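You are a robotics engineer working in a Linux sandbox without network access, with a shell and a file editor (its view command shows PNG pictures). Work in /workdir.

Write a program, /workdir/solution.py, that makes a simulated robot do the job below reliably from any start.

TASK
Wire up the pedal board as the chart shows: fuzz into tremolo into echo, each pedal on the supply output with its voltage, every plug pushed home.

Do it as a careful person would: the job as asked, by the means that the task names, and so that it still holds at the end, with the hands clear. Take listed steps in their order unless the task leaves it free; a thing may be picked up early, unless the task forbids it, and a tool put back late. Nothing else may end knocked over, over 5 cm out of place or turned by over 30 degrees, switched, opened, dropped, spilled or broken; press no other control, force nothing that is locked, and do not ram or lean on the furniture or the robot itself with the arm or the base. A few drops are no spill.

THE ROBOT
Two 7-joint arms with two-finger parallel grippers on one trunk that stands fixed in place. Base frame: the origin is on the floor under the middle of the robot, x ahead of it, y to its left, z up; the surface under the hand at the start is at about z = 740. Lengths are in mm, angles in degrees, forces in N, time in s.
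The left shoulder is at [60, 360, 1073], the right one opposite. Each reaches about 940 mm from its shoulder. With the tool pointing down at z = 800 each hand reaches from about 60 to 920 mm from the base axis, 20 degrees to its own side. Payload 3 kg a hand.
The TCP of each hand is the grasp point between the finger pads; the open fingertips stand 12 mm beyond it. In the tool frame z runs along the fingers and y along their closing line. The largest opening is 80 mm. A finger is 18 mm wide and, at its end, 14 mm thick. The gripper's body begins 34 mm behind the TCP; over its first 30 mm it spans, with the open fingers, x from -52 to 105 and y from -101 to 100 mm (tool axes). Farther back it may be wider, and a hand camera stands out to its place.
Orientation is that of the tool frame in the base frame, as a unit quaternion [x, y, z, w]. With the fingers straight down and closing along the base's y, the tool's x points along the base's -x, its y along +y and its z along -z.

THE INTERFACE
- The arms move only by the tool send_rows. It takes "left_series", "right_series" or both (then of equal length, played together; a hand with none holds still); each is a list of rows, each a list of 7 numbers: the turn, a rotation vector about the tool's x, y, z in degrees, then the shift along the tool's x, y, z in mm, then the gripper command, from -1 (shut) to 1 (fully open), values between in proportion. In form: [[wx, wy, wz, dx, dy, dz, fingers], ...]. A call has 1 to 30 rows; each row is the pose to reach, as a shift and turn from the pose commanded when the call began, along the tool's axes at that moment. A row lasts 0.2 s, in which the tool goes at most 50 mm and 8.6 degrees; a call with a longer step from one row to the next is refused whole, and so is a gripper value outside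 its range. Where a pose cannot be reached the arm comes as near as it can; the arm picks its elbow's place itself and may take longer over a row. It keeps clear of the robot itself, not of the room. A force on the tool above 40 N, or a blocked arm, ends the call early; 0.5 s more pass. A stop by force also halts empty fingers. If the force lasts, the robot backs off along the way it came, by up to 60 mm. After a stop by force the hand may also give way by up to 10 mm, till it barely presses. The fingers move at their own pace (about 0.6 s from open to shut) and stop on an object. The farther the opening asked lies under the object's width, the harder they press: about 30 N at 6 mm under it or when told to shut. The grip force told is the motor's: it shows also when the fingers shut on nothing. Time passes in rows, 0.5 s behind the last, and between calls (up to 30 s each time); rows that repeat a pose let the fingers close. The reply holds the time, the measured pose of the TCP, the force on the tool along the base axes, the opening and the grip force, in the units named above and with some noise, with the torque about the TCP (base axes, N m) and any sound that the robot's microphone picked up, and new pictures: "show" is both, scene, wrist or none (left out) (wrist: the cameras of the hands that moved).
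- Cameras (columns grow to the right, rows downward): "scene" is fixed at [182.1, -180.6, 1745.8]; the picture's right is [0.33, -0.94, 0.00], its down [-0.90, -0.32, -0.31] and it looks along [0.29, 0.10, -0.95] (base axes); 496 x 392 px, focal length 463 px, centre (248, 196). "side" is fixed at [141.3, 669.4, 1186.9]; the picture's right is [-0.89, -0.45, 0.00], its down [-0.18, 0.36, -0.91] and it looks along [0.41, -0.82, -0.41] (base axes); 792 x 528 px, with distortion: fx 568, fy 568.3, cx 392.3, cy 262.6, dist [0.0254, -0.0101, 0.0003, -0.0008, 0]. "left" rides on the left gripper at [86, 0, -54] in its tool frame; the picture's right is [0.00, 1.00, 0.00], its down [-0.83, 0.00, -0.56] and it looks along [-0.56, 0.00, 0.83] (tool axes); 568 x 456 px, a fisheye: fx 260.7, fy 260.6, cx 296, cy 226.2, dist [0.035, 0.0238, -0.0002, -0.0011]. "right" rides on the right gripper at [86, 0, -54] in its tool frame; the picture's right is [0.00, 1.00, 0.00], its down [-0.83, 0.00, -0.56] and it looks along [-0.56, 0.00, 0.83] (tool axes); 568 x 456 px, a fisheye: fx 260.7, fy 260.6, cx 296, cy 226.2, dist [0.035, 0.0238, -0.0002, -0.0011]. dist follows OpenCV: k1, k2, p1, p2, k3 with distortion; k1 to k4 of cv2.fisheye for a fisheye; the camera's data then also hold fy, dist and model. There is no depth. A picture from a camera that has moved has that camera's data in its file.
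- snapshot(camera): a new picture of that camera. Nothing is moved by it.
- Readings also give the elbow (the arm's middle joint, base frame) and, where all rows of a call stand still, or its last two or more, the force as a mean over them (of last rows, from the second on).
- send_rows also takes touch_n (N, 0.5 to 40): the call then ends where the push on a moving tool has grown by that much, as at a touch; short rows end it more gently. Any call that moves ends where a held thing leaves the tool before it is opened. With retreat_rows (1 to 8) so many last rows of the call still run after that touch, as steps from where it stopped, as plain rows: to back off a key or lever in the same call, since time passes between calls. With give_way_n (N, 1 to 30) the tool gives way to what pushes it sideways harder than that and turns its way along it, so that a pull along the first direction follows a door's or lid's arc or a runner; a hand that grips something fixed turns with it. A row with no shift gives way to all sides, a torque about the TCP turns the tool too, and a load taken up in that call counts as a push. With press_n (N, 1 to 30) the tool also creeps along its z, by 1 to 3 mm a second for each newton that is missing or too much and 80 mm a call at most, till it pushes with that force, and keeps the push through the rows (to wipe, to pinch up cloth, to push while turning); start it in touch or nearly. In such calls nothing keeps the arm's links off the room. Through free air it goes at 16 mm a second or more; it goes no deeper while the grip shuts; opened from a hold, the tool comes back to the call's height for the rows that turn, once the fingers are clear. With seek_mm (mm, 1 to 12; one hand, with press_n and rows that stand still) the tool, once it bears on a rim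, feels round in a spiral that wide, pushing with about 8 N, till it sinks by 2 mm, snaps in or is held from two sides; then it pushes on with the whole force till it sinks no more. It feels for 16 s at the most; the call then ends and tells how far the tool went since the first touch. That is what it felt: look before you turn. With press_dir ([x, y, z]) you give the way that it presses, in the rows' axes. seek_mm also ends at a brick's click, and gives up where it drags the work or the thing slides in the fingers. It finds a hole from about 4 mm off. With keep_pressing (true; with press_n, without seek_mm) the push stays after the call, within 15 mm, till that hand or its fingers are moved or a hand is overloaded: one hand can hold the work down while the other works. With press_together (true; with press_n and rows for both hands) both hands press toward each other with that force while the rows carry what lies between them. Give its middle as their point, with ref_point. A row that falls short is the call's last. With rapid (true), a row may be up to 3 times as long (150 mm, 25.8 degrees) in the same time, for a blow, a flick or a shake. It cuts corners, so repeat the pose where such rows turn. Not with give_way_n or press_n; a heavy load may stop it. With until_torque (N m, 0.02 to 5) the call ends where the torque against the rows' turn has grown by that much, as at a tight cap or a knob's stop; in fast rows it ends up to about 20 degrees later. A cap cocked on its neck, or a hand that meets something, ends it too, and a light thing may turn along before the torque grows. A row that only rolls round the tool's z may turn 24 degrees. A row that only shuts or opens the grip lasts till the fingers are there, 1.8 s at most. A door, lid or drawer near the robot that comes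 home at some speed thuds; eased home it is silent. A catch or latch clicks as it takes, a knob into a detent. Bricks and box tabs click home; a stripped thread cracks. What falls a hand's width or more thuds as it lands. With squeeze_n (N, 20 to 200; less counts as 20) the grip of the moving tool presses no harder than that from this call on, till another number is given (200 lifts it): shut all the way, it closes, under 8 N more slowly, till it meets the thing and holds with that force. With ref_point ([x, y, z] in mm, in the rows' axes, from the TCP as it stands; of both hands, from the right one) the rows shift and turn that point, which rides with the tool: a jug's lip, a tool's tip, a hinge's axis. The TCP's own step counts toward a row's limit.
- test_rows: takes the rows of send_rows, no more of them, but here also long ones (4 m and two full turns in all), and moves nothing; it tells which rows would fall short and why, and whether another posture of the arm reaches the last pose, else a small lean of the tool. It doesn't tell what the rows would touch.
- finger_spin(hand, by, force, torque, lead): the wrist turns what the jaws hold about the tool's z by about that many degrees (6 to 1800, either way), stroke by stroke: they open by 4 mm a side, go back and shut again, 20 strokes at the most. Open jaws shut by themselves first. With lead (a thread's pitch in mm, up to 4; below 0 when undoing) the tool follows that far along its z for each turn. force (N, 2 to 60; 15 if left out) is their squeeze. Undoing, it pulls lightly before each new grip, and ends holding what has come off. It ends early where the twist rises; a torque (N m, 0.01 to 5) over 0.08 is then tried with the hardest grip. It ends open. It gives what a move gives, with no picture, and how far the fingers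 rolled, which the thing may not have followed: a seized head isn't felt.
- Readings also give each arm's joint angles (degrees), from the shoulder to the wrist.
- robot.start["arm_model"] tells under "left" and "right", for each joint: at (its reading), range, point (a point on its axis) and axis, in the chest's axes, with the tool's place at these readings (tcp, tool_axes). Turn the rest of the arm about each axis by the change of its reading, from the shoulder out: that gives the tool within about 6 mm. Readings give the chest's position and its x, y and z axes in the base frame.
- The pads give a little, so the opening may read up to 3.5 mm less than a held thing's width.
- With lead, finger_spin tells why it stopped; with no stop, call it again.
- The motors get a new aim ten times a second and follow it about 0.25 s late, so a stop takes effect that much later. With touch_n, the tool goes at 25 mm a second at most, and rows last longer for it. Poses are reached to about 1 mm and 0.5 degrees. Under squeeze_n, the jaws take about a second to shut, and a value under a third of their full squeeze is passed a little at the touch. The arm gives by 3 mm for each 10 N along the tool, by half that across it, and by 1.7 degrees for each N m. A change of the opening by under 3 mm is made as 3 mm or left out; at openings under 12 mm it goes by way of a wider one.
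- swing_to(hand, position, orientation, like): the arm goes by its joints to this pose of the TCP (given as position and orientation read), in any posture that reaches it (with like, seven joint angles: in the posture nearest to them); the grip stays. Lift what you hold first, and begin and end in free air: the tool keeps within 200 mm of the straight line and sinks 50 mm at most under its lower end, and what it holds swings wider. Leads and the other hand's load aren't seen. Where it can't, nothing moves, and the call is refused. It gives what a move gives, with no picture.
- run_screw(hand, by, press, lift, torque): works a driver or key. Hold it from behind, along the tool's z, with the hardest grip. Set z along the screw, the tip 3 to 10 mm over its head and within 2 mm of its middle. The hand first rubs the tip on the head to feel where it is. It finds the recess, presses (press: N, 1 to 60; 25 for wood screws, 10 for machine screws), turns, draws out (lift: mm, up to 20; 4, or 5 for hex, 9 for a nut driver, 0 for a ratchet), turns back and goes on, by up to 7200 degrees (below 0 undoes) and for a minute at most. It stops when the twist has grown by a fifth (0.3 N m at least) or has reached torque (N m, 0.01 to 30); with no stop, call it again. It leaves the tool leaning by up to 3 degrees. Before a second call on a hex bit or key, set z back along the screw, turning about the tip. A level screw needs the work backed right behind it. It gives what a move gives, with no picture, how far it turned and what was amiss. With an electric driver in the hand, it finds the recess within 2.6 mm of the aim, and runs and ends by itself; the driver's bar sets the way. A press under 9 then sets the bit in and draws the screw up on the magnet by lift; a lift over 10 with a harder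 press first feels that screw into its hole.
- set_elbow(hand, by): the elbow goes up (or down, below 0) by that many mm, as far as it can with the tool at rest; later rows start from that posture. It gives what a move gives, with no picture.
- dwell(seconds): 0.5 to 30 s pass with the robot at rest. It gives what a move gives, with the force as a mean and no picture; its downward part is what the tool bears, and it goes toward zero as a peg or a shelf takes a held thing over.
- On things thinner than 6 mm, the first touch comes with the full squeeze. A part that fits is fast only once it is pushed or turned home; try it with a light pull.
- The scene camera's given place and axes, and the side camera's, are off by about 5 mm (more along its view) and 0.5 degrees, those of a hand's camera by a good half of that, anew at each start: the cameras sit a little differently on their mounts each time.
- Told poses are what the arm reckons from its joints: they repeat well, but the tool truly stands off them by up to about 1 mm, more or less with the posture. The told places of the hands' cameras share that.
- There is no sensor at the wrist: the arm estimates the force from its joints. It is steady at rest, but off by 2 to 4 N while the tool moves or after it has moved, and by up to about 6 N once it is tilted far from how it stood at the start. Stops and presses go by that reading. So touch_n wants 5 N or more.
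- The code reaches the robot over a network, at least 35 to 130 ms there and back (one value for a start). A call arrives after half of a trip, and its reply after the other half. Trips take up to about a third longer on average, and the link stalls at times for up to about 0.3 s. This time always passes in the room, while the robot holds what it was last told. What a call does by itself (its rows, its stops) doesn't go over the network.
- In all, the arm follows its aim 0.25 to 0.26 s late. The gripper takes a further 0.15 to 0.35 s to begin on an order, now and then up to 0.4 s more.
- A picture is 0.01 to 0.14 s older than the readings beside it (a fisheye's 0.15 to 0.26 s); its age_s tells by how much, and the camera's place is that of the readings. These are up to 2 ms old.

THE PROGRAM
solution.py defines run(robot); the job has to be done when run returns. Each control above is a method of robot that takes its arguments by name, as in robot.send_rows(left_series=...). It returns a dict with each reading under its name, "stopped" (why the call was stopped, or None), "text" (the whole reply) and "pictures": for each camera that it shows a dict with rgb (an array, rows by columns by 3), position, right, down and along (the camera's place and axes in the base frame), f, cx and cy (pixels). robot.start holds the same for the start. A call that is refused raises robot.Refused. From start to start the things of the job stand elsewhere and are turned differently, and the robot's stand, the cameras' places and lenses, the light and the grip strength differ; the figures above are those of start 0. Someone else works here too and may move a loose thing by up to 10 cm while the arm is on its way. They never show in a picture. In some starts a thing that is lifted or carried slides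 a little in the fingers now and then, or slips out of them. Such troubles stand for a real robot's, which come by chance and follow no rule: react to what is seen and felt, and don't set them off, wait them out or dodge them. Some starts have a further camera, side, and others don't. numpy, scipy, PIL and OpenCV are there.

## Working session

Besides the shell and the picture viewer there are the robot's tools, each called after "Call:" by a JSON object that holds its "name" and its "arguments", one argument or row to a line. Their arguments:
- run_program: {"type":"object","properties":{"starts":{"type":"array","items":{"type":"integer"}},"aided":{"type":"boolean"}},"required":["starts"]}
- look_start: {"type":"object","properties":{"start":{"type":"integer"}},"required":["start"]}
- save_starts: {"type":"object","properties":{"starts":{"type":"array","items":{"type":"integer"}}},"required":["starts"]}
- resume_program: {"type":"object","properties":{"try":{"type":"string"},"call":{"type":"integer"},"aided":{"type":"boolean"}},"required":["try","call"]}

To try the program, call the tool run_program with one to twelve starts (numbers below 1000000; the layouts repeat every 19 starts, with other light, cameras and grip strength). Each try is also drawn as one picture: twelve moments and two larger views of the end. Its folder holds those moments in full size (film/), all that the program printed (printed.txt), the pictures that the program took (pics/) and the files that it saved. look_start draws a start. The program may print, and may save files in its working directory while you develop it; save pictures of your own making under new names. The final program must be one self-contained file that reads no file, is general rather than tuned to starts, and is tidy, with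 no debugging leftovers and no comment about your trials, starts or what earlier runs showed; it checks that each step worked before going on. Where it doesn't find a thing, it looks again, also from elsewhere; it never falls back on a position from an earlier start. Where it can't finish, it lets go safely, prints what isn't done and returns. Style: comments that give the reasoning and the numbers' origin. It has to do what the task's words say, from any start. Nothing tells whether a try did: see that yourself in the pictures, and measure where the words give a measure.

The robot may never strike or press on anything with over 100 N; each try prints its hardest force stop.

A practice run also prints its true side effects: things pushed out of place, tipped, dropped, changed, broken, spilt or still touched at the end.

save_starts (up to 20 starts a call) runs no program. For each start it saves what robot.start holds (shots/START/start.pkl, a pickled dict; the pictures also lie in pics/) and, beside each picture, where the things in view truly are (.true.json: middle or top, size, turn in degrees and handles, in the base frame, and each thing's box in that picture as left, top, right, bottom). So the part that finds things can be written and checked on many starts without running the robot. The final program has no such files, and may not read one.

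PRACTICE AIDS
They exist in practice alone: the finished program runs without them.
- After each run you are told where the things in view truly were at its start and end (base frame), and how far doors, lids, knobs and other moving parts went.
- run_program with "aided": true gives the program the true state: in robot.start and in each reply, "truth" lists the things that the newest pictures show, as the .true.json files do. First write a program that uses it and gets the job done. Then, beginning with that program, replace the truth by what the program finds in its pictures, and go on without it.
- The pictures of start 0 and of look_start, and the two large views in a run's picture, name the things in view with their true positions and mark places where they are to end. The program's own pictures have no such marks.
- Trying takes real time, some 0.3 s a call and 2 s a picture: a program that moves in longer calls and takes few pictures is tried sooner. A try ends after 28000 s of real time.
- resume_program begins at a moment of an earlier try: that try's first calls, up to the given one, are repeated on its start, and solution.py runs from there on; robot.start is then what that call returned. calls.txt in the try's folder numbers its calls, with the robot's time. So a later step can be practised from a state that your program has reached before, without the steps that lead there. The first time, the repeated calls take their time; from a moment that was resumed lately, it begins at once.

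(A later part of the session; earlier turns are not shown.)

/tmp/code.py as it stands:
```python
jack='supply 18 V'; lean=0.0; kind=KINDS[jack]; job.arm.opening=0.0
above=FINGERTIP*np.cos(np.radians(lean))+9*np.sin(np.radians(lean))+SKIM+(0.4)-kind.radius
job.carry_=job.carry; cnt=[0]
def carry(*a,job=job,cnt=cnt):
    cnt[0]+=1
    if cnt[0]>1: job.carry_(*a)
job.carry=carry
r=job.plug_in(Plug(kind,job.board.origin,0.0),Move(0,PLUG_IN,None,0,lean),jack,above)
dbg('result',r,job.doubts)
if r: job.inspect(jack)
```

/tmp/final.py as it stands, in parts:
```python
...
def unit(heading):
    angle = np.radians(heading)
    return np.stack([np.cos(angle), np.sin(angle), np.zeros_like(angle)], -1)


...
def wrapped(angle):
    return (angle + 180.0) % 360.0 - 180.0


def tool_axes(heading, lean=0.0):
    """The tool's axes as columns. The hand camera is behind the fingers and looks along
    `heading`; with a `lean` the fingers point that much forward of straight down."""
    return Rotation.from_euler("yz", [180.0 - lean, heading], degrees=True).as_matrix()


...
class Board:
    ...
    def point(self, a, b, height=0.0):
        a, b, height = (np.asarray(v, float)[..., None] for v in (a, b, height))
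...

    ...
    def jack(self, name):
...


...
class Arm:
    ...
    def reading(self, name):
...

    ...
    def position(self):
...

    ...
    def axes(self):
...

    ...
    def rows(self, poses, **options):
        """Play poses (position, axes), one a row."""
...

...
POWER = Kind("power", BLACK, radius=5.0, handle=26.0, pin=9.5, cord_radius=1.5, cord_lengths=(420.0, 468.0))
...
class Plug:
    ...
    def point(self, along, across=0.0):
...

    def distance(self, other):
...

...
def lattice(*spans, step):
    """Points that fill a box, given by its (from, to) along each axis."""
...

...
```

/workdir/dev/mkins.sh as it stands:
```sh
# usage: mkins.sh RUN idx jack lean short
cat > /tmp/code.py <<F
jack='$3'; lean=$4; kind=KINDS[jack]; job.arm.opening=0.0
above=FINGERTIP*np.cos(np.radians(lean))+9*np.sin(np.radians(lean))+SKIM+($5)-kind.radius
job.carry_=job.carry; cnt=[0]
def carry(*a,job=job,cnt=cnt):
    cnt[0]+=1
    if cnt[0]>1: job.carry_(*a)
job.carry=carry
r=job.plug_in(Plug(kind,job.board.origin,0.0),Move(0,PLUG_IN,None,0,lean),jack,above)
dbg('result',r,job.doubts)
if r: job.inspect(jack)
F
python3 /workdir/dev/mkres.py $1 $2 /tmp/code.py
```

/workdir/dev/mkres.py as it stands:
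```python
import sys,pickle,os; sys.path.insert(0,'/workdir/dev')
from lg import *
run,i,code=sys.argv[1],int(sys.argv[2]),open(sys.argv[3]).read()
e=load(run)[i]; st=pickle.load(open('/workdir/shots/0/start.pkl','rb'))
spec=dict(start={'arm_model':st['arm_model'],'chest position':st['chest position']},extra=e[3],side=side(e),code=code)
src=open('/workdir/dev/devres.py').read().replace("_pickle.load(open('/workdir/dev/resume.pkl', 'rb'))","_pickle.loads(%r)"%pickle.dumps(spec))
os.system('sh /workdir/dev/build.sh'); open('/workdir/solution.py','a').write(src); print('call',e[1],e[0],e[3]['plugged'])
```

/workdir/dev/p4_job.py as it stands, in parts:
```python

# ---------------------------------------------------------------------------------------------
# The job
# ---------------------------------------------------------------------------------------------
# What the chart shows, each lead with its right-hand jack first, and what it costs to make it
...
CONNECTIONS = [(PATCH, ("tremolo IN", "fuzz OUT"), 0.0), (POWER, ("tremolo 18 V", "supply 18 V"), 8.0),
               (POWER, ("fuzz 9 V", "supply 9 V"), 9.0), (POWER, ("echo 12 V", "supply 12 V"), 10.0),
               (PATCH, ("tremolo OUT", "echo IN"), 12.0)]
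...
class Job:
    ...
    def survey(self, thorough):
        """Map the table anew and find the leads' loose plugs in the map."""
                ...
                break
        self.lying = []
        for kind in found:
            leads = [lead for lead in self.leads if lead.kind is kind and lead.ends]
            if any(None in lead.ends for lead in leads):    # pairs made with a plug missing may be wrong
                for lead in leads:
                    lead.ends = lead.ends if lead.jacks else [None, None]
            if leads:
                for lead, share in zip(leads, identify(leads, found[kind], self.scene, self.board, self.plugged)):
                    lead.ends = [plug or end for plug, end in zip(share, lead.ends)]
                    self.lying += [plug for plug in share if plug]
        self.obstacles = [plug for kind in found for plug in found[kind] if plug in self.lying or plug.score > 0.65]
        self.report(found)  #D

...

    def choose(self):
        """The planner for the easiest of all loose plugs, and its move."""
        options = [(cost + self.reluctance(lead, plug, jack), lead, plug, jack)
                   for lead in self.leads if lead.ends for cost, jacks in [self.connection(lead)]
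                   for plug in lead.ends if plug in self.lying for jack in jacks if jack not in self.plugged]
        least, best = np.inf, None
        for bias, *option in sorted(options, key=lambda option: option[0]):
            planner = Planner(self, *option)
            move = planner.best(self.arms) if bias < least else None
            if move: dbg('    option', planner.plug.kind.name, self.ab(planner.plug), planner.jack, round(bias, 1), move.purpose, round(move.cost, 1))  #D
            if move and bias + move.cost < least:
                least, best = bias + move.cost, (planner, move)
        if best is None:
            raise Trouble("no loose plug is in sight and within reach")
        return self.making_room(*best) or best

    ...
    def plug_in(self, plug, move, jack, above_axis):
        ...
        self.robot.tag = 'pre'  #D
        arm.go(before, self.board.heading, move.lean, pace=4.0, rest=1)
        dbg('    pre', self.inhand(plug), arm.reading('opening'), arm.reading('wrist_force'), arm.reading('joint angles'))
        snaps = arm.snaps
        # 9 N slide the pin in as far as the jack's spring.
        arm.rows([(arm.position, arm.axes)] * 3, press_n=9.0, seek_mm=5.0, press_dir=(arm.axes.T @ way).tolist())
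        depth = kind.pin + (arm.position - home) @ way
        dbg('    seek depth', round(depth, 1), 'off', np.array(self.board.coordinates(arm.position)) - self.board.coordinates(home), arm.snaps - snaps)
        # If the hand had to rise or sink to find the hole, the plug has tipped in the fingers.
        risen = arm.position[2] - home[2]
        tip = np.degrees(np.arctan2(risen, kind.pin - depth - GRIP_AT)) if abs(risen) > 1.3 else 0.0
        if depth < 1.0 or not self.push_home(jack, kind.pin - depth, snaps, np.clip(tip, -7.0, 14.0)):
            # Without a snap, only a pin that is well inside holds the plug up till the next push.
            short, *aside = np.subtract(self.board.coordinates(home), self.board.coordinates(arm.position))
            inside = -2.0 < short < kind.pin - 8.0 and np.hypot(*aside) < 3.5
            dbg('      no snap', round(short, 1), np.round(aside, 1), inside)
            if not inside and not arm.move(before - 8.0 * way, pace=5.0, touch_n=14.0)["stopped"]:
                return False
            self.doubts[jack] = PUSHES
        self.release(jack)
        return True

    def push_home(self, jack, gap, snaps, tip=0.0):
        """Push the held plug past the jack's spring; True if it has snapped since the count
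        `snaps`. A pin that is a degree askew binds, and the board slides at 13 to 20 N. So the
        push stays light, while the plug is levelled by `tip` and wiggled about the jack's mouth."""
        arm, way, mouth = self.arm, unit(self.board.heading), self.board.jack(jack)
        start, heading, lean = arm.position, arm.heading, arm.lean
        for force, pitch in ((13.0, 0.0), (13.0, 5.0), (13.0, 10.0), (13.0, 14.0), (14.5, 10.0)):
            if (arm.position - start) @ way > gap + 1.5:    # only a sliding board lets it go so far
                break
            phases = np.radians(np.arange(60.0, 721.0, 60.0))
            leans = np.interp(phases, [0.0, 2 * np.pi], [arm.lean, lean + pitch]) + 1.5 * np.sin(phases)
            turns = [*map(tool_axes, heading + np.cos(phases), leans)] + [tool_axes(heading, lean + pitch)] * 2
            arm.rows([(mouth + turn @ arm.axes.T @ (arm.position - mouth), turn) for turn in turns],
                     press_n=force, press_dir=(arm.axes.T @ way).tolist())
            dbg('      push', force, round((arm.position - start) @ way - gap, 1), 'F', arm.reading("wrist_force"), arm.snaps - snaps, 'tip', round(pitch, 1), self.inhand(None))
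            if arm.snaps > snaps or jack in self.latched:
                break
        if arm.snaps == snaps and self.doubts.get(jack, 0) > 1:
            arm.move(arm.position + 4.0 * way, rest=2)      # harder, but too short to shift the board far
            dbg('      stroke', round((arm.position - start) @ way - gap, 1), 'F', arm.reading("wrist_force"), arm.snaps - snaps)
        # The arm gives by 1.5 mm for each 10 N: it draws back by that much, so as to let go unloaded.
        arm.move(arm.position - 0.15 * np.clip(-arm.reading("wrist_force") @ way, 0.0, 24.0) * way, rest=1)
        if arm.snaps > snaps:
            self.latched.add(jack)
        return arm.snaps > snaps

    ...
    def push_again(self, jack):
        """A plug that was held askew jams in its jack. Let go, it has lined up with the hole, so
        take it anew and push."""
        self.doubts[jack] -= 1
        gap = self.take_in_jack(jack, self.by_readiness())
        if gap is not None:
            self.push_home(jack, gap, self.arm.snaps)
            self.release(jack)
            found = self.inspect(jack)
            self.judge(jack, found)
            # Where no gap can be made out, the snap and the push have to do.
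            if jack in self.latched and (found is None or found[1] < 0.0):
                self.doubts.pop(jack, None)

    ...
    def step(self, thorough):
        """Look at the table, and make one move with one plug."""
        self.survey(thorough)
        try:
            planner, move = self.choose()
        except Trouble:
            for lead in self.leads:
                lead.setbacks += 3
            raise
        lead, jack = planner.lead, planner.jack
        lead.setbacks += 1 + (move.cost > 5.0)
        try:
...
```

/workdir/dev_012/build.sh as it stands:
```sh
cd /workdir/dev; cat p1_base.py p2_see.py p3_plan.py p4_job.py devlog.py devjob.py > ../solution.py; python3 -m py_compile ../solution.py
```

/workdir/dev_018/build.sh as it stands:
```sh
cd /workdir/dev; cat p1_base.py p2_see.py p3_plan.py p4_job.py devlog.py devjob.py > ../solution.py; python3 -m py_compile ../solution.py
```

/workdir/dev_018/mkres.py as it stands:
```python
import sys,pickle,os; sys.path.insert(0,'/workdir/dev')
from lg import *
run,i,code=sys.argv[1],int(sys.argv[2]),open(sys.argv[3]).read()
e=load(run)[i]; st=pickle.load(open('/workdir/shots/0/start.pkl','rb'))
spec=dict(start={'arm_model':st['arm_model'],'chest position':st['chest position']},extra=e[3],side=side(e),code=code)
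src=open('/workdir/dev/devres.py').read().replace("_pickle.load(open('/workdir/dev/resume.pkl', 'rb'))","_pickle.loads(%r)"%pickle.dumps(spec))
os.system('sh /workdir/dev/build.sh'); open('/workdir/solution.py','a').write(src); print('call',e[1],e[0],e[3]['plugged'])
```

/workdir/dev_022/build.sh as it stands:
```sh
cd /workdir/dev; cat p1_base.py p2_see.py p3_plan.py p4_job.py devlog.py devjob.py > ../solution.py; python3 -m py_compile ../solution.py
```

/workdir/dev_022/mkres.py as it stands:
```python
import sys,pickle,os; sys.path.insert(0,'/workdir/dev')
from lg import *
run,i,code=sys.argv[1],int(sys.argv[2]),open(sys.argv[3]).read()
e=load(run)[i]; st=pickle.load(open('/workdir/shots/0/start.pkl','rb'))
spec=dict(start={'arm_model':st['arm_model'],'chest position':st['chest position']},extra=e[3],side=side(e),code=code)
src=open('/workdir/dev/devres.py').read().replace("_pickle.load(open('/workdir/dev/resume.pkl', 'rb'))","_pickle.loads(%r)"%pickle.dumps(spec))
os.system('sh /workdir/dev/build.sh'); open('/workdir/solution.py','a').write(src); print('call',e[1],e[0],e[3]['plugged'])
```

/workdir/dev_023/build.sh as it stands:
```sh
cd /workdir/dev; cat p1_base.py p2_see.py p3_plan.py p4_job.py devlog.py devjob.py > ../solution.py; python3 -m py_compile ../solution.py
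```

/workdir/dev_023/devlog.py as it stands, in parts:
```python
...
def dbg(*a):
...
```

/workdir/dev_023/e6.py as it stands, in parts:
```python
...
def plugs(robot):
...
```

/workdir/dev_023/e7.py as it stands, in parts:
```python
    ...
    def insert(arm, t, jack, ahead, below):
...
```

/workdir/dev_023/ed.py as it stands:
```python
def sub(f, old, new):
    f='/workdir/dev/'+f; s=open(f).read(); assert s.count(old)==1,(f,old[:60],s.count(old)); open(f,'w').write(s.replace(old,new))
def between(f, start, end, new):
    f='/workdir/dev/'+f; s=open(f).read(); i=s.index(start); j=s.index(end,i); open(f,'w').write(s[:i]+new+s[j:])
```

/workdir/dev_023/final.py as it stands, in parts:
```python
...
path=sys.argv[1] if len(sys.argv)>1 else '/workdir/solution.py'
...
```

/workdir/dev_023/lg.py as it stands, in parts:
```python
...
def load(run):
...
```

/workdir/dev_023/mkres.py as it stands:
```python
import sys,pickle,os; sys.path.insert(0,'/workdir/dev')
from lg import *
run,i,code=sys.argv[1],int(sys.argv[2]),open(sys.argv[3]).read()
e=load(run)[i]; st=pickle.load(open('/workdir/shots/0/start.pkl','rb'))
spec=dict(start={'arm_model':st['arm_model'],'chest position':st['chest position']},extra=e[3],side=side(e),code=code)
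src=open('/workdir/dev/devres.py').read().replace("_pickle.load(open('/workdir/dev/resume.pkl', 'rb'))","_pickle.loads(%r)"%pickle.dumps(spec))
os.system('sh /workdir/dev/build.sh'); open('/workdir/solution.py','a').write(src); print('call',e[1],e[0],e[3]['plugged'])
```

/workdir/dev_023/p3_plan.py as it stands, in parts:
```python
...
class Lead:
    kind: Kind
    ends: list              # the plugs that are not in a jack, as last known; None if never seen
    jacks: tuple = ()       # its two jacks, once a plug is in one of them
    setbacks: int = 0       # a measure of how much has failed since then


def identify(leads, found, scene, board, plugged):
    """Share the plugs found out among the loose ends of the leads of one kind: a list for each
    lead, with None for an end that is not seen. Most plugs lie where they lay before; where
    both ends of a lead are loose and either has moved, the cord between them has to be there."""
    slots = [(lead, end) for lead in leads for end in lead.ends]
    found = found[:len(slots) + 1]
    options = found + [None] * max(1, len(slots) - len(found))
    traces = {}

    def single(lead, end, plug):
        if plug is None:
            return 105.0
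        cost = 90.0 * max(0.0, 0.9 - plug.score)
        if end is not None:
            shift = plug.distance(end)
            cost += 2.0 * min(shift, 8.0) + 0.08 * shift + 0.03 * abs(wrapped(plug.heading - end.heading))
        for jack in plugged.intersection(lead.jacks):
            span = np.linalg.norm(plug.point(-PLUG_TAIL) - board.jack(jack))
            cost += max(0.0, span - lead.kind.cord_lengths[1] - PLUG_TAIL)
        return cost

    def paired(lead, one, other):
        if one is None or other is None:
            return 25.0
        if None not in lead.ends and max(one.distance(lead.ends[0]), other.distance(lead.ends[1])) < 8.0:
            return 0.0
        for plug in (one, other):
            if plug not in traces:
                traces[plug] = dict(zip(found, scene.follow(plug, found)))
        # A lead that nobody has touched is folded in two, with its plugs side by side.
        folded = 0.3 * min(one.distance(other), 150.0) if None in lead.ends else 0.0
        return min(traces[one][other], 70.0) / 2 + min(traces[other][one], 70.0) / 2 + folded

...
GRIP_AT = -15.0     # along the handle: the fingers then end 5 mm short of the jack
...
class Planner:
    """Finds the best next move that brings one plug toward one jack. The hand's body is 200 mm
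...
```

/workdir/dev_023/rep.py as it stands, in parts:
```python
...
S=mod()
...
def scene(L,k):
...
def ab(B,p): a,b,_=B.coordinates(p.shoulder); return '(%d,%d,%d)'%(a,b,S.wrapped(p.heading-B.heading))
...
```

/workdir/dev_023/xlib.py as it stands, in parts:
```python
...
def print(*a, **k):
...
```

Call:
{"name": "resume_program", "arguments": {
  "try": "023_start112",
  "call": 264,
  "aided": true
}}

```text
start 112: the program ran to its end; ended at 868 s after 10 calls; force stops 0; side effects: none; picture: runs/026_start112/film.png
truly, at the start (base frame, mm): red patch lead middle [516.0, -119.0, 744.0]; red patch plug middle [478.0, 8.0, 746.0], turned -175.0 degrees; red patch plug middle [491.0, 19.0, 747.0], turned -169.0 degrees; red patch lead middle [423.0, 21.0, 744.0]; red patch plug middle [439.0, 158.0, 746.0], turned 168.0 degrees; red patch plug middle [478.0, 149.0, 746.0], turned 168.0 degrees; black power lead middle [512.0, -458.0, 742.0]; black power plug middle [373.0, -466.0, 745.0], turned -99.0 degrees; black power plug middle [379.0, -427.0, 745.0], turned -99.0 degrees; black power lead middle [611.0, -358.0, 742.0]; black power plug middle [486.0, -390.0, 745.0], turned -87.0 degrees; black power plug middle [484.0, -350.0, 745.0], turned -87.0 degrees; black power lead middle [625.0, -83.0, 742.0]; black power plug middle [539.0, 25.0, 745.0], turned -149.0 degrees; black power plug middle [573.0, 45.0, 745.0], turned -149.0 degrees; pedal board middle [698.0, -59.0, 780.0], turned -94.0 degrees
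truly, at the end (base frame, mm): red patch lead middle [540.0, -115.0, 773.0]; red patch plug middle [638.0, 37.0, 780.0], turned 86.0 degrees; red patch plug middle [616.0, -244.0, 780.0], turned 86.0 degrees; red patch lead middle [489.0, -142.0, 757.0]; red patch plug middle [625.0, -135.0, 780.0], turned 84.0 degrees; red patch plug middle [620.0, -182.0, 780.0], turned 83.0 degrees; black power lead middle [476.0, -159.0, 757.0]; black power plug middle [381.0, -392.0, 745.0], turned 164.0 degrees; black power plug middle [625.0, 7.0, 780.0], turned 82.0 degrees; black power lead middle [558.0, 29.0, 762.0]; black power plug middle [636.0, 148.0, 780.0], turned 86.0 degrees; black power plug middle [617.0, -103.0, 780.0], turned 86.0 degrees; black power lead middle [548.0, -68.0, 762.0]; black power plug middle [631.0, 84.0, 780.0], turned -94.0 degrees; black power plug middle [609.0, -213.0, 780.0], turned 86.0 degrees; pedal board middle [699.0, -59.0, 780.0], turned -94.0 degrees
```

```bash
cut -c1-200 /workdir/runs/026_start112/out.txt; cd /workdir/dev; sh mkins.sh 022_start89 56 'supply 18 V' 0.0 0.4
```

```text
    pre [-2.4  0.2 12.2] yaw 1 tilt 90 8.5 [-1.1 -1.9 -0.3] [ 46.9  40.7 -12.5 107.4   3.3  25.1  39.3]
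      call 5 send_rows t 858.1 snap | stopped in row 3 (right hand): it sank and bears again, or is held from two sides; the commanded pose is now the measured one
    seek depth 8.0 off [-1.5  0.7 -0.9] 1
      push 13.0 -1.4 F [-11.3  -1.6   2. ] 1 tip 0.0 [-2.5  0.4 11.4] yaw -3 tilt 91
result True {}
    INSPECT echo 12 V 0.5 0.92 [-1.4  1.   0.1]
call 133 jack {'tremolo 18 V', 'fuzz OUT', 'tremolo IN'}
```

Call:
{"name": "resume_program", "arguments": {
  "try": "022_start89",
  "call": 133,
  "aided": true
}}

```text
start 89: the program ran to its end; ended at 454 s after 10 calls; force stops 0; side effects: none; picture: runs/027_start89/film.png
truly, at the start (base frame, mm): red patch lead middle [486.0, -4.0, 744.0]; red patch plug middle [425.0, 119.0, 746.0], turned -163.0 degrees; red patch plug middle [462.0, 134.0, 746.0], turned -157.0 degrees; red patch lead middle [353.0, -97.0, 744.0]; red patch plug middle [333.0, 41.0, 746.0], turned 178.0 degrees; red patch plug middle [375.0, 40.0, 747.0], turned 175.0 degrees; black power lead middle [611.0, -524.0, 743.0]; black power plug middle [477.0, -504.0, 745.0], turned -101.0 degrees; black power plug middle [485.0, -465.0, 745.0], turned -101.0 degrees; black power lead middle [499.0, -454.0, 742.0]; black power plug middle [370.0, -462.0, 745.0], turned -97.0 degrees; black power plug middle [375.0, -423.0, 745.0], turned -97.0 degrees; black power lead middle [453.0, -120.0, 744.0]; black power plug middle [443.0, 20.0, 751.0], turned -17.0 degrees; black power plug middle [433.0, -3.0, 746.0], turned 24.0 degrees; pedal board middle [613.0, -107.0, 780.0], turned -94.0 degrees
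truly, at the end (base frame, mm): red patch lead middle [471.0, -146.0, 755.0]; red patch plug middle [540.0, -184.0, 780.0], turned -93.0 degrees; red patch plug middle [537.0, -232.0, 780.0], turned 86.0 degrees; red patch lead middle [353.0, -97.0, 744.0]; red patch plug middle [333.0, 41.0, 746.0], turned 178.0 degrees; red patch plug middle [375.0, 40.0, 747.0], turned 175.0 degrees; black power lead middle [611.0, -524.0, 743.0]; black power plug middle [477.0, -504.0, 745.0], turned -101.0 degrees; black power plug middle [485.0, -465.0, 745.0], turned -101.0 degrees; black power lead middle [499.0, -454.0, 742.0]; black power plug middle [370.0, -462.0, 745.0], turned -97.0 degrees; black power plug middle [375.0, -423.0, 745.0], turned -97.0 degrees; black power lead middle [463.0, -139.0, 759.0]; black power plug middle [525.0, -262.0, 780.0], turned 85.0 degrees; black power plug middle [543.0, 35.0, 781.0], turned 94.0 degrees; pedal board middle [613.0, -107.0, 780.0], turned -94.0 degrees
```

```bash
cut -c1-200 /workdir/runs/027_start89/out.txt
```

```text
    pre [-4.   0.2  9.9] yaw 0 tilt 90 8.5 [-0.1  0.6  0.4] [ 56.3  37.  -15.6 112.6  17.4  32.2  32.1]
      call 5 send_rows t 444.5  | stopped in row 3 (right hand): it sank and bears again, or is held from two sides; the commanded pose is now the measured one
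    seek depth 3.9 off [-5.6  0.3  1.5] 0
      call 6 send_rows t 447.9 snap | 
      push 13.0 -0.9 F [-15.1  -1.6   4. ] 1 tip 0.0 [-3.2 -0.1 10.1] yaw 11 tilt 86
result True {}
    INSPECT supply 18 V 0.0 0.95 [-1.1  0.6  0.8]
```

```bash
cd /workdir/dev; sed -n '275,330p' /workdir/runs/023_start101/out.txt | grep -E "SURVEY|MOVE|identify" | cut -c1-200; cat rep.py
```

```text
SURVEY 2096 pic 233 board [583.   12.7] -10.2 o (-121,-486,-133) (-93,-514,-132) | o (-90,-374,-159) (-75,-411,-158) extra []
  MOVE 2107 right plug in power (-89,-376,-159) -> fuzz 9 V cost 0.0 along -15.0 slant 0 lean 0.0 open 16 
  identify power 3 of 3 cost 71 traces 3
SURVEY 2175 pic 239 board [582.6  12.7] -10.3 o (-119,-418,-104) (-100,-461,-84) | o (-75,-422,-75) extra []
  MOVE 2184 right plug in power (-74,-422,-74) -> supply 9 V cost 0.0 along -15.0 slant 0 lean 0.0 open 16 
  identify power 2 of 2 cost 138 traces 2
SURVEY 2259 pic 245 board [584.9  13.4] -10.8 o (-189,-219,-93) (-149,-235,-75) extra []
  MOVE 2276 left plug in power (-189,-219,-92) -> echo 12 V cost 0.0 along -15.0 slant 0 lean 0.0 open 16 
  identify power 1 of 1 cost 36 traces 0
SURVEY 2347 pic 251 board [583.7  12.3] -10.9 o (-168,-115,-113) extra []
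  identify power 1 of 1 cost 9 traces 0
SURVEY 2400 pic 261 board [585.6  13.3] -10.7 o (-169,-114,-114) extra []
  MOVE 2409 left plug in power (-169,-112,-115) -> supply 12 V cost 0.7 along -15.0 slant 0 lean 0.0 open 16 
  identify power 1 of 1 cost 23 traces 0
SURVEY 2464 pic 271 board [583.7  12.2] -10.9 o (-180,-97,-128) extra []
  MOVE 2480 left plug in power (-179,-97,-127) -> supply 12 V cost 2.5 along -15.0 slant 15 lean 0.0 open 21 
  identify power 1 of 1 cost 22 traces 0
SURVEY 2530 pic 281 board [583.5  12.3] -10.9 o (-189,-89,-132) extra []
  MOVE 2546 left lay aside power (-187,-88,-133) -> supply 12 V cost 6.0 along 4.75 slant 0 lean 0.0 open 16 
import sys,importlib.util,re
from lg import *
def mod(path='/tmp/final.py'):
    sp=importlib.util.spec_from_file_location('f',path); S=importlib.util.module_from_spec(sp); sys.modules['f']=S; sp.loader.exec_module(S); return S
S=mod()
def view(e):
    sd=side(e); o,h,m=e[3][sd]; r=e[2]
    ax=S.Rotation.from_quat(r[sd+'_orientation']).as_matrix()
    hand=[S.lattice(*p,step=10.0)@ax.T+r[sd+'_position'] for p in S.hand_parts(r[sd+'_opening'])[:5]]
    return S.View(pic(e),m,hand)
_t={}
def scene(L,k):
    i=k-1
    while L[i][0]=='survey': i-=1
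    V=[view(e) for e in L[i:k]]; e=L[k-1]; o,h,m=e[3][side(e)]; B=S.Board(o,h)
    if id(L) not in _t: _t[id(L)]=S.find_table(V[1:],B)
    sc=S.Scene()
    for v in V: sc.add(v,B,e[3]['plugged'],_t[id(L)])
    return sc,B,e[3]['plugged']
def ab(B,p): a,b,_=B.coordinates(p.shoulder); return '(%d,%d,%d)'%(a,b,S.wrapped(p.heading-B.heading))
if __name__=='__main__':
    L=load(sys.argv[1]); ims=[]
    for k in map(int,sys.argv[2].split(',')):
        sc,B,pl=scene(L,k); F=sc.plugs(S.POWER,B.origin[2]); print(k,[ab(B,p)+'%.2f'%p.score for p in F]); print(np.array([sc.follow(p,F) for p in F]).round())
        im=cv2.imread(f'/workdir/runs/{sys.argv[1]}/scene{k:03d}.jpg')[...,::-1]; ims.append(im[-330:,-1000:])
    sheet(ims,1,1.0)
```

```bash
cd /workdir/dev && cat > _e.py <<'E'
from ed import *
between('p4_job.py','''        # If the hand had to rise or sink to find the hole''','''            # Without a snap, only''','''        # A pin that catches on the rim tips the plug in the fingers, and the hand then finds the
        # hole too high or too low. Each push levels it some more; a power plug mostly droops.
        risen = arm.position[2] - home[2]
        tipped = np.clip(np.degrees(np.arctan2(risen, kind.pin - depth - GRIP_AT)), -7.0, 10.0)
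        pitches = tipped * np.array([0.5, 1.0, 1.4]) if abs(risen) > 1.3 else np.arange(3) * 5.0 * (kind is POWER)
        if depth < 1.0 or not self.push_home(jack, kind.pin - depth, snaps, pitches):
''')
between('p4_job.py','''    def push_home(self''','''        if arm.snaps == snaps and self.doubts''','''    def push_home(self, jack, gap, snaps, pitches=(0.0, 0.0, 0.0)):
        """Push the held plug past the jack's spring; True if it has snapped since the count
        `snaps`. A pin that is a degree askew binds, and the board slides at 13 to 20 N. So the
        pushes stay light, while the plug is pitched up and wiggled about the jack's mouth."""
        arm, way, mouth = self.arm, unit(self.board.heading), self.board.jack(jack)
        start, heading, lean = arm.position, arm.heading, arm.lean
        phases = np.radians(np.arange(60.0, 721.0, 60.0))
        for force, pitch in zip((13.0, 14.5, 16.0), pitches):
            if (arm.position - start) @ way > gap + 1.5:    # only a sliding board lets it go so far
                break
            leans = np.interp(phases, [0.0, 2 * np.pi], [arm.lean, lean + pitch]) + 1.5 * np.sin(phases)
            turns = [*map(tool_axes, heading + np.cos(phases), leans)] + [tool_axes(heading, lean + pitch)] * 2
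            arm.rows([(mouth + turn @ arm.axes.T @ (arm.position - mouth), turn) for turn in turns],
                     press_n=force, press_dir=(arm.axes.T @ way).tolist())
            dbg('      push', force, round((arm.position - start) @ way - gap, 1), 'F', arm.reading("wrist_force"), arm.snaps - snaps, 'pitch', round(pitch, 1), self.inhand(None))
            if arm.snaps > snaps or jack in self.latched:
                break
''')
sub('p4_job.py','''            # Where no gap can be made out, the snap and the push have to do.
            if jack in self.latched and (found is None or found[1] < 0.0):''','''            # A black handle's gap is now and then misread by over 3 mm; a snap and a push count more.
            if jack in self.latched and (found is None or found[1] < 4.0):''')
sub('p3_plan.py','''    setbacks: int = 0       # a measure of how much has failed since then
''','''    setbacks: int = 0       # a measure of how much has failed since then
    unsure: bool = False    # whether its loose ends may have been mistaken for another lead's
''')
sub('p3_plan.py','''    lead, with None for an end that is not seen. Most plugs lie where they lay before; where
    both ends of a lead are loose and either has moved, the cord between them has to be there."""
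    slots = [(lead, end) for lead in leads for end in lead.ends]
''','''    lead, with None for an end that is not seen. Most plugs lie where they lay before; where
    both ends of a lead are loose and either has moved, the cord between them has to be there.
    Also tells whether another sharing fits nearly as well; the next time, only cords then count."""
    slots = [(lead, end) for lead in leads for end in lead.ends]
    trust = 0.15 if any(lead.unsure for lead in leads) else 1.0
''')
sub('p3_plan.py','''            cost += 2.0 * min(shift, 8.0) + 0.08 * shift + 0.03 * abs(wrapped(plug.heading - end.heading))''',
'''            cost += trust * (2.0 * min(shift, 8.0) + 0.08 * shift + 0.03 * abs(wrapped(plug.heading - end.heading)))''')
sub('p3_plan.py','''        if None not in lead.ends and max(one.distance(lead.ends[0]), other.distance(lead.ends[1])) < 8.0:
''','''        if not lead.unsure and None not in lead.ends and max(map(Plug.distance, (one, other), lead.ends)) < 8.0:
''')
between('p3_plan.py','''    least, best = np.inf, None
    for index in bounds''','''

# ------''','''    least, margin, rated = np.inf, 15.0, []     # a plug that has not moved decides by 16
    for index in bounds.argsort():
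        if bounds[index] >= least + margin:
            break
        chosen = iter(options[i] for i in choices[index])
        shares = [[next(chosen) for _ in lead.ends] for lead in leads]
        cost = bounds[index] + sum(paired(lead, *share) for lead, share in zip(leads, shares) if len(share) == 2)
        rated.append((cost, shares))
        least = min(least, cost)
    best, *rivals = [shares for cost, shares in sorted(rated, key=lambda pair: pair[0]) if cost < least + margin]
    unsure = any(set().union(*rival) == set().union(*best) and {*map(frozenset, rival)} != {*map(frozenset, best)}
                 for rival in rivals)
    dbg('  identify', leads[0].kind.name, len(found), 'of', len(slots), 'cost', round(least), 'traces', len(traces), 'UNSURE' * unsure)
    return best, unsure
''')
sub('p4_job.py','''                for lead, share in zip(leads, identify(leads, found[kind], self.scene, self.board, self.plugged)):
                    lead.ends = [plug or end for plug, end in zip(share, lead.ends)]
''','''                shares, unsure = identify(leads, found[kind], self.scene, self.board, self.plugged)
                for lead, share in zip(leads, shares):
                    lead.ends, lead.unsure = [plug or end for plug, end in zip(share, lead.ends)], unsure
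''')
sub('p4_job.py','''            planner = Planner(self, *option)
''','''            planner = Planner(self, *option, self.crowd(option[0]))
''')
sub('p4_job.py','''    def choose(self):
''','''    def crowd(self, lead):
        """The table around the loose plugs of a kind, if the one that is to finish this lead may
        be another's. Laid away from there, it draws its cord out of the bundle and can be traced."""
        if not (lead.unsure and lead.jacks and lead.setbacks < 4):
            return None
        around = lattice((-70.0, 70.0), (-70.0, 70.0), step=35.0).T
        return np.concatenate([plug.point(*around) for plug in self.lying if plug.kind is lead.kind])

    def choose(self):
''')
E
python3 _e.py; sh build.sh; python3 final.py /tmp/final.py; sed -n '/def choose/,/def making_room/p' p4_job.py; python3 - <<'E'
import sys; sys.path.insert(0,'/workdir/dev')
from lg import *
L=load('023_start101'); print([(i,L[i][0],L[i][1]) for i in range(232,241)])
E
```

```text
1689 lines; longest 120
    def choose(self):
        """The planner for the easiest of all loose plugs, and its move."""
        options = [(cost + self.reluctance(lead, plug, jack), lead, plug, jack)
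                   for lead in self.leads if lead.ends for cost, jacks in [self.connection(lead)]
                   for plug in lead.ends if plug in self.lying for jack in jacks if jack not in self.plugged]
        least, best = np.inf, None
        for bias, *option in sorted(options, key=lambda option: option[0]):
            planner = Planner(self, *option, self.crowd(option[0]))
            move = planner.best(self.arms) if bias < least else None
            if move: dbg('    option', planner.plug.kind.name, self.ab(planner.plug), planner.jack, round(bias, 1), move.purpose, round(move.cost, 1))  #D
            if move and bias + move.cost < least:
                least, best = bias + move.cost, (planner, move)
        if best is None:
            raise Trouble("no loose plug is in sight and within reach")
        return self.making_room(*best) or best

    def making_room(self, planner, move):
[(232, 'survey', 654), (233, 'close', 657), (234, 'jack', 666), (235, 'board', 675), (236, 'survey', 676), (237, 'survey', 677), (238, 'survey', 678), (239, 'close', 680), (240, 'jack', 688)]
```

```bash
cd /workdir/dev && cat > /tmp/code.py <<'E'
B=job.board
def P(a,b,h,B=B): return Plug(POWER,B.point(a,b,5.0),B.heading+h)
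for lead,(k,jacks,_) in zip(job.leads,CONNECTIONS):
    if set(jacks)&job.plugged: lead.jacks=jacks; lead.ends=[]
job.leads[2].ends=[P(-75,-411,-158)]; job.leads[3].ends=[P(-121,-486,-133),P(-93,-514,-132)]
job.latched=set(job.plugged); dbg(job.plugged)
job.prepare=lambda: None
job.run()
E
python3 mkres.py 023_start101 235 /tmp/code.py
```

```text
call 675 board {'fuzz OUT', 'tremolo IN', 'echo IN', 'tremolo OUT', 'tremolo 18 V', 'supply 18 V'}
```

Call:
{"name": "resume_program", "arguments": {
  "try": "023_start101",
  "call": 675
}}

```text
start 101: the program crashed; ended at 2359 s after 47 calls; force stops 1, the hardest at 40 N; side effects: none; picture: runs/028_start101/film.png
truly, at the start (base frame, mm): red patch lead middle [402.0, 67.0, 746.0]; red patch plug middle [451.0, 196.0, 746.0], turned 148.0 degrees; red patch plug middle [485.0, 176.0, 746.0], turned 148.0 degrees; red patch lead middle [437.0, 21.0, 747.0]; red patch plug middle [337.0, 116.0, 746.0], turned -145.0 degrees; red patch plug middle [368.0, 141.0, 746.0], turned -146.0 degrees; black power lead middle [509.0, -373.0, 743.0]; black power plug middle [411.0, -471.0, 745.0], turned -54.0 degrees; black power plug middle [388.0, -439.0, 745.0], turned -54.0 degrees; black power lead middle [569.0, -332.0, 744.0]; black power plug middle [449.0, -378.0, 745.0], turned -76.0 degrees; black power plug middle [441.0, -339.0, 745.0], turned -79.0 degrees; black power lead middle [506.0, -134.0, 742.0]; black power plug middle [464.0, -3.0, 745.0], turned -168.0 degrees; black power plug middle [503.0, 5.0, 745.0], turned -168.0 degrees; pedal board middle [615.0, -5.0, 780.0], turned -92.0 degrees
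truly, at the end (base frame, mm): red patch lead middle [486.0, -28.0, 758.0]; red patch plug middle [569.0, -123.0, 780.0], turned -100.0 degrees; red patch plug middle [577.0, -76.0, 780.0], turned -100.0 degrees; red patch lead middle [437.0, 7.0, 744.0]; red patch plug middle [408.0, 139.0, 748.0], turned 13.0 degrees; red patch plug middle [428.0, 141.0, 747.0], turned 3.0 degrees; black power lead middle [509.0, -373.0, 743.0]; black power plug middle [411.0, -471.0, 745.0], turned -54.0 degrees; black power plug middle [388.0, -439.0, 745.0], turned -54.0 degrees; black power lead middle [569.0, -332.0, 743.0]; black power plug middle [448.0, -378.0, 745.0], turned -78.0 degrees; black power plug middle [441.0, -339.0, 745.0], turned -79.0 degrees; black power lead middle [547.0, 17.0, 777.0]; black power plug middle [604.0, 141.0, 780.0], turned -99.0 degrees; black power plug middle [554.0, -152.0, 780.0], turned 81.0 degrees; pedal board middle [658.0, -8.0, 780.0], turned -100.0 degrees
Traceback (most recent call last):
  File "solution.py", line 1793, in run
    exec(spec['code'], globals(), {'job': job})
    ~~~~^^^^^^^^^^^^^^^^^^^^^^^^^^^^^^^^^^^^^^^
  File "<string>", line 8, in <module>
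  File "solution.py", line 1715, in run
    self.work()
    ~~~~~~~~~^^
  File "solution.py", line 1698, in work
    self.step(thorough)
    ~~~~~~~~~^^^^^^^^^^
  File "solution.py", line 1612, in step
    planner, move = self.choose()
                    ~~~~~~~~~~~^^
  File "solution.py", line 1348, in choose
    options = [(cost + self.reluctance(lead, plug, jack), lead, plug, jack)
                       ~~~~~~~~~~~~~~~^^^^^^^^^^^^^^^^^^
  File "solution.py", line 1318, in reluctance
    mate, first = lead.ends[1 - lead.ends.index(plug)] or plug, jack == PAIRS[jack][0]
                  ~~~~~~~~~^^^^^^^^^^^^^^^^^^^^^^^^^^^
IndexError: list index out of range
```

```bash
grep -E "SURVEY|MOVE|identify|TROUBLE|lay at|seek|END|no snap|HAUL" /workdir/runs/028_start101/out.txt | cut -c1-170
```

```text
  identify patch 2 of 2 cost 85 traces 2 
  identify power 5 of 4 cost 41 traces 0 
SURVEY 2288 pic 15 board [595.4   9.3] -9.6 o (-54,143,1) | o (-92,-410,-158) | o (-140,-486,-133) (-111,-512,-134) | a (-188,111,102) (-209,104,116) extra ['(-107,-372,-
  MOVE 2296 left plug in power (-56,142,0) -> supply 18 V cost 0.0 along -15.0 slant 0 lean 0.0 open 16 
    seek depth 5.8 off [-3.7 -0.8 -0.1] 0
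  identify patch 2 of 2 cost 21 traces 0 
  identify power 4 of 3 cost 6 traces 0 
SURVEY 2359 pic 21 board [595.2   8.6] -9.6 o (-92,-409,-158) | o (-139,-484,-134) (-111,-512,-134) | a (-189,110,103) (-209,99,119) extra ['(-106,-371,-159)', '(23,-302,
```

```bash
cd /workdir/dev && cat > _t.py <<'E'
from rep import *
import time
L=load('023_start101')
def P(B,a,b,h): return S.Plug(S.POWER,B.point(a,b,5.0),B.heading+h)
sc,B,pl=scene(L,239); F=sc.plugs(S.POWER,B.origin[2])
leads=[S.Lead(S.POWER,[P(B,-121,-486,-133),P(B,-93,-514,-132)]),S.Lead(S.POWER,[P(B,-75,-411,-158)],jacks=("fuzz 9 V","supply 9 V"))]
t=time.time(); sh,u=S.identify(leads,F,sc,B,pl); print([[ab(B,p) for p in s] for s in sh],u,time.time()-t)
sc,B,pl=scene(L,233); F=sc.plugs(S.POWER,B.origin[2])
for uns in (False,True):
    leads=[S.Lead(S.POWER,[P(B,-121,-486,-133),P(B,-93,-514,-132)],unsure=uns),S.Lead(S.POWER,[P(B,-90,-374,-159),P(B,-75,-411,-158)],unsure=uns)]
    t=time.time(); sh,u=S.identify(leads,F,sc,B,pl); print([[ab(B,p) for p in s] for s in sh],u,time.time()-t)
E
python3 _t.py; sh build.sh
```

```text
[['(-119,-418,-104)', '(-100,-461,-84)'], ['(-75,-422,-75)']] True 1.8598835468292236
[['(-121,-486,-133)', '(-93,-514,-132)'], ['(-90,-374,-159)', '(-75,-411,-158)']] False 0.000301361083984375
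[['(-121,-486,-133)', '(-75,-411,-158)'], ['(-90,-374,-159)', '(-93,-514,-132)']] True 2.681532382965088
```

```bash
cd /workdir/dev && python3 rep.py 023_start101 27,233,239
```

```text
27 ['(-89,6,103)1.02', '(-109,-347,-167)1.00', '(-99,-385,-167)0.97', '(-156,-454,-141)0.95', '(-131,-485,-141)0.95']
[[ 53. 180. 205. 291. 304.]
 [346.  42.   6.  27.  18.]
 [310.   5.   7.  17.  48.]
 [301.  29.  16.  13.   7.]
 [315.  17.  27.   7.  43.]]
233 ['(-90,-374,-159)0.99', '(-121,-486,-133)0.97', '(-93,-514,-132)0.94', '(-75,-411,-158)0.91']
[[143.  39.  47. 122.]
 [ 43.  14.  12.  23.]
 [ 25.  14.  49.  33.]
 [ 43.  18.  52.  67.]]
239 ['(-75,-422,-75)1.02', '(-119,-418,-104)0.91', '(-100,-461,-84)0.90']
[[26.  7.  7.]
 [10.  8.  8.]
 [ 9.  8. 26.]]
```

View /workdir/view/a.png

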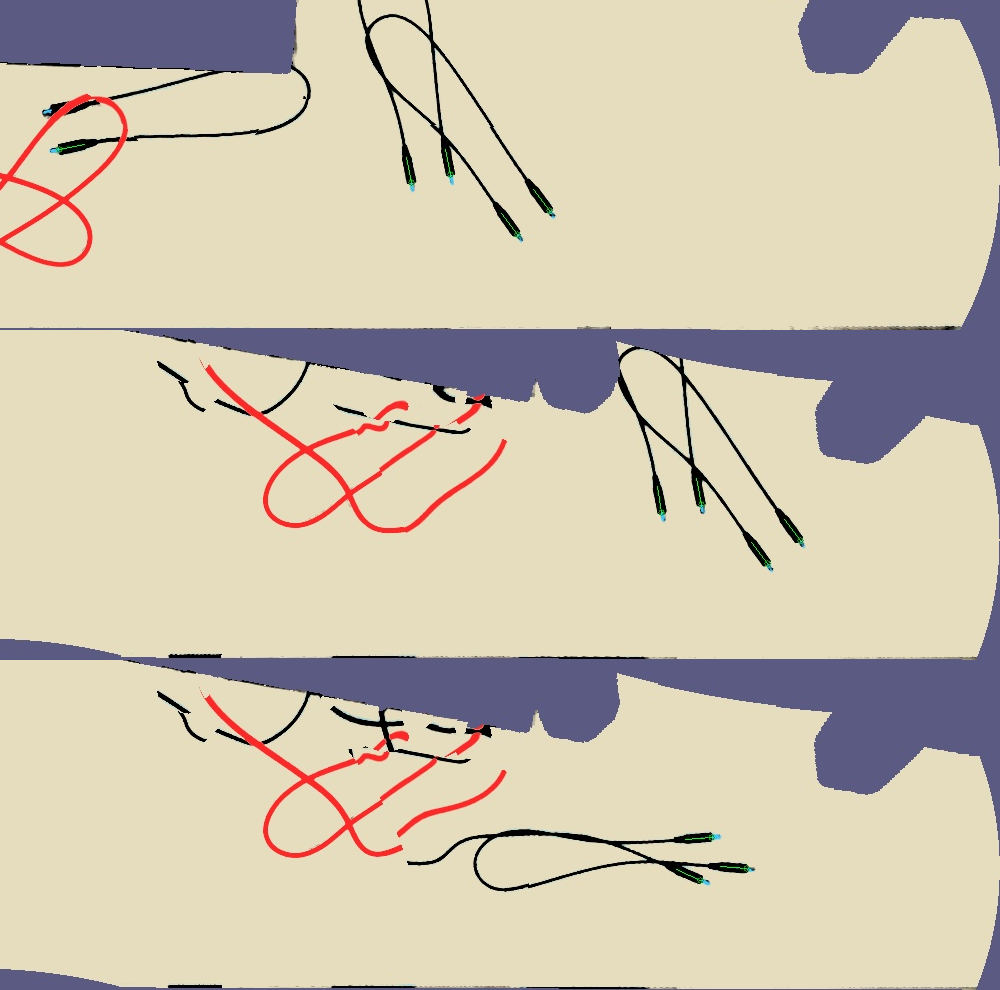

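```bash
cd /workdir/dev && cat > _e.py <<'E'
from ed import *
sub('p4_job.py','''        self.survey(thorough)
''','''        self.survey(thorough or any(lead.unsure and lead.ends for lead in self.leads))
''')
E
python3 _e.py; sh build.sh; python3 final.py /tmp/final.py; cat home.py; cat w.sh
```

```text
1689 lines; longest 120
# usage: python3 home.py < lines "start: r x y r x y ... " ; depth residuals of the ten plugs and their jack assignment
import sys,re,numpy as np
from scipy.optimize import least_squares
J={"s9":197,"s12":165,"s18":133,"eIN":86,"e12":55,"f9":-55,"fOUT":-86,"tIN":-134,"t18":-165,"tOUT":-196}
order=sorted(J,key=J.get)
for l in sys.stdin:
    if not l.strip(): continue
    name,rest=l.split(':'); v=np.array(rest.replace(',',' ').split(),float).reshape(10,2)   # 4 red then 6 black, in lead pairs
    rank=np.argsort(np.argsort(v[:,1])); names=[order[r] for r in rank]
    P=np.array([[-3.4 if i<4 else -13.8,J[n]] for i,n in enumerate(names)])
    def f(p): c,s=np.cos(p[2]),np.sin(p[2]); return ((v-p[:2])@np.array([[c,-s],[s,c]])-P).ravel()
    r=least_squares(f,[*v.mean(0),0]).fun.reshape(10,2)
    pairs={frozenset(names[i:i+2]) for i in range(0,10,2)}
    ok=pairs=={frozenset(p) for p in (("tIN","fOUT"),("tOUT","eIN"),("s9","f9"),("s12","e12"),("s18","t18"))}
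    print(name,'wiring ok' if ok else ('WRONG',names),'depth off %.1f..%.1f'%(r[:,0].min(),r[:,0].max()),'side %.1f'%abs(r[:,1]).max())
# compact log: RUN from to
grep -E "SURVEY|MOVE|TROUBLE|lay at|CAME|^    again|BOARD|no arr|not seen|limit at" /workdir/runs/$1/out.txt | sed -e 's/ board \[[^]]*\] [-0-9.]*//; s/along -15.0 slant 0 lean 0.0//; s/ extra \[\]//; s/ open [0-9]*//; s/SURVEY [0-9]* pic/S/; s/  MOVE [0-9]*/ M/' | sed -n "${2:-1},${3:-40}p" | cut -c1-${4:-130}
```

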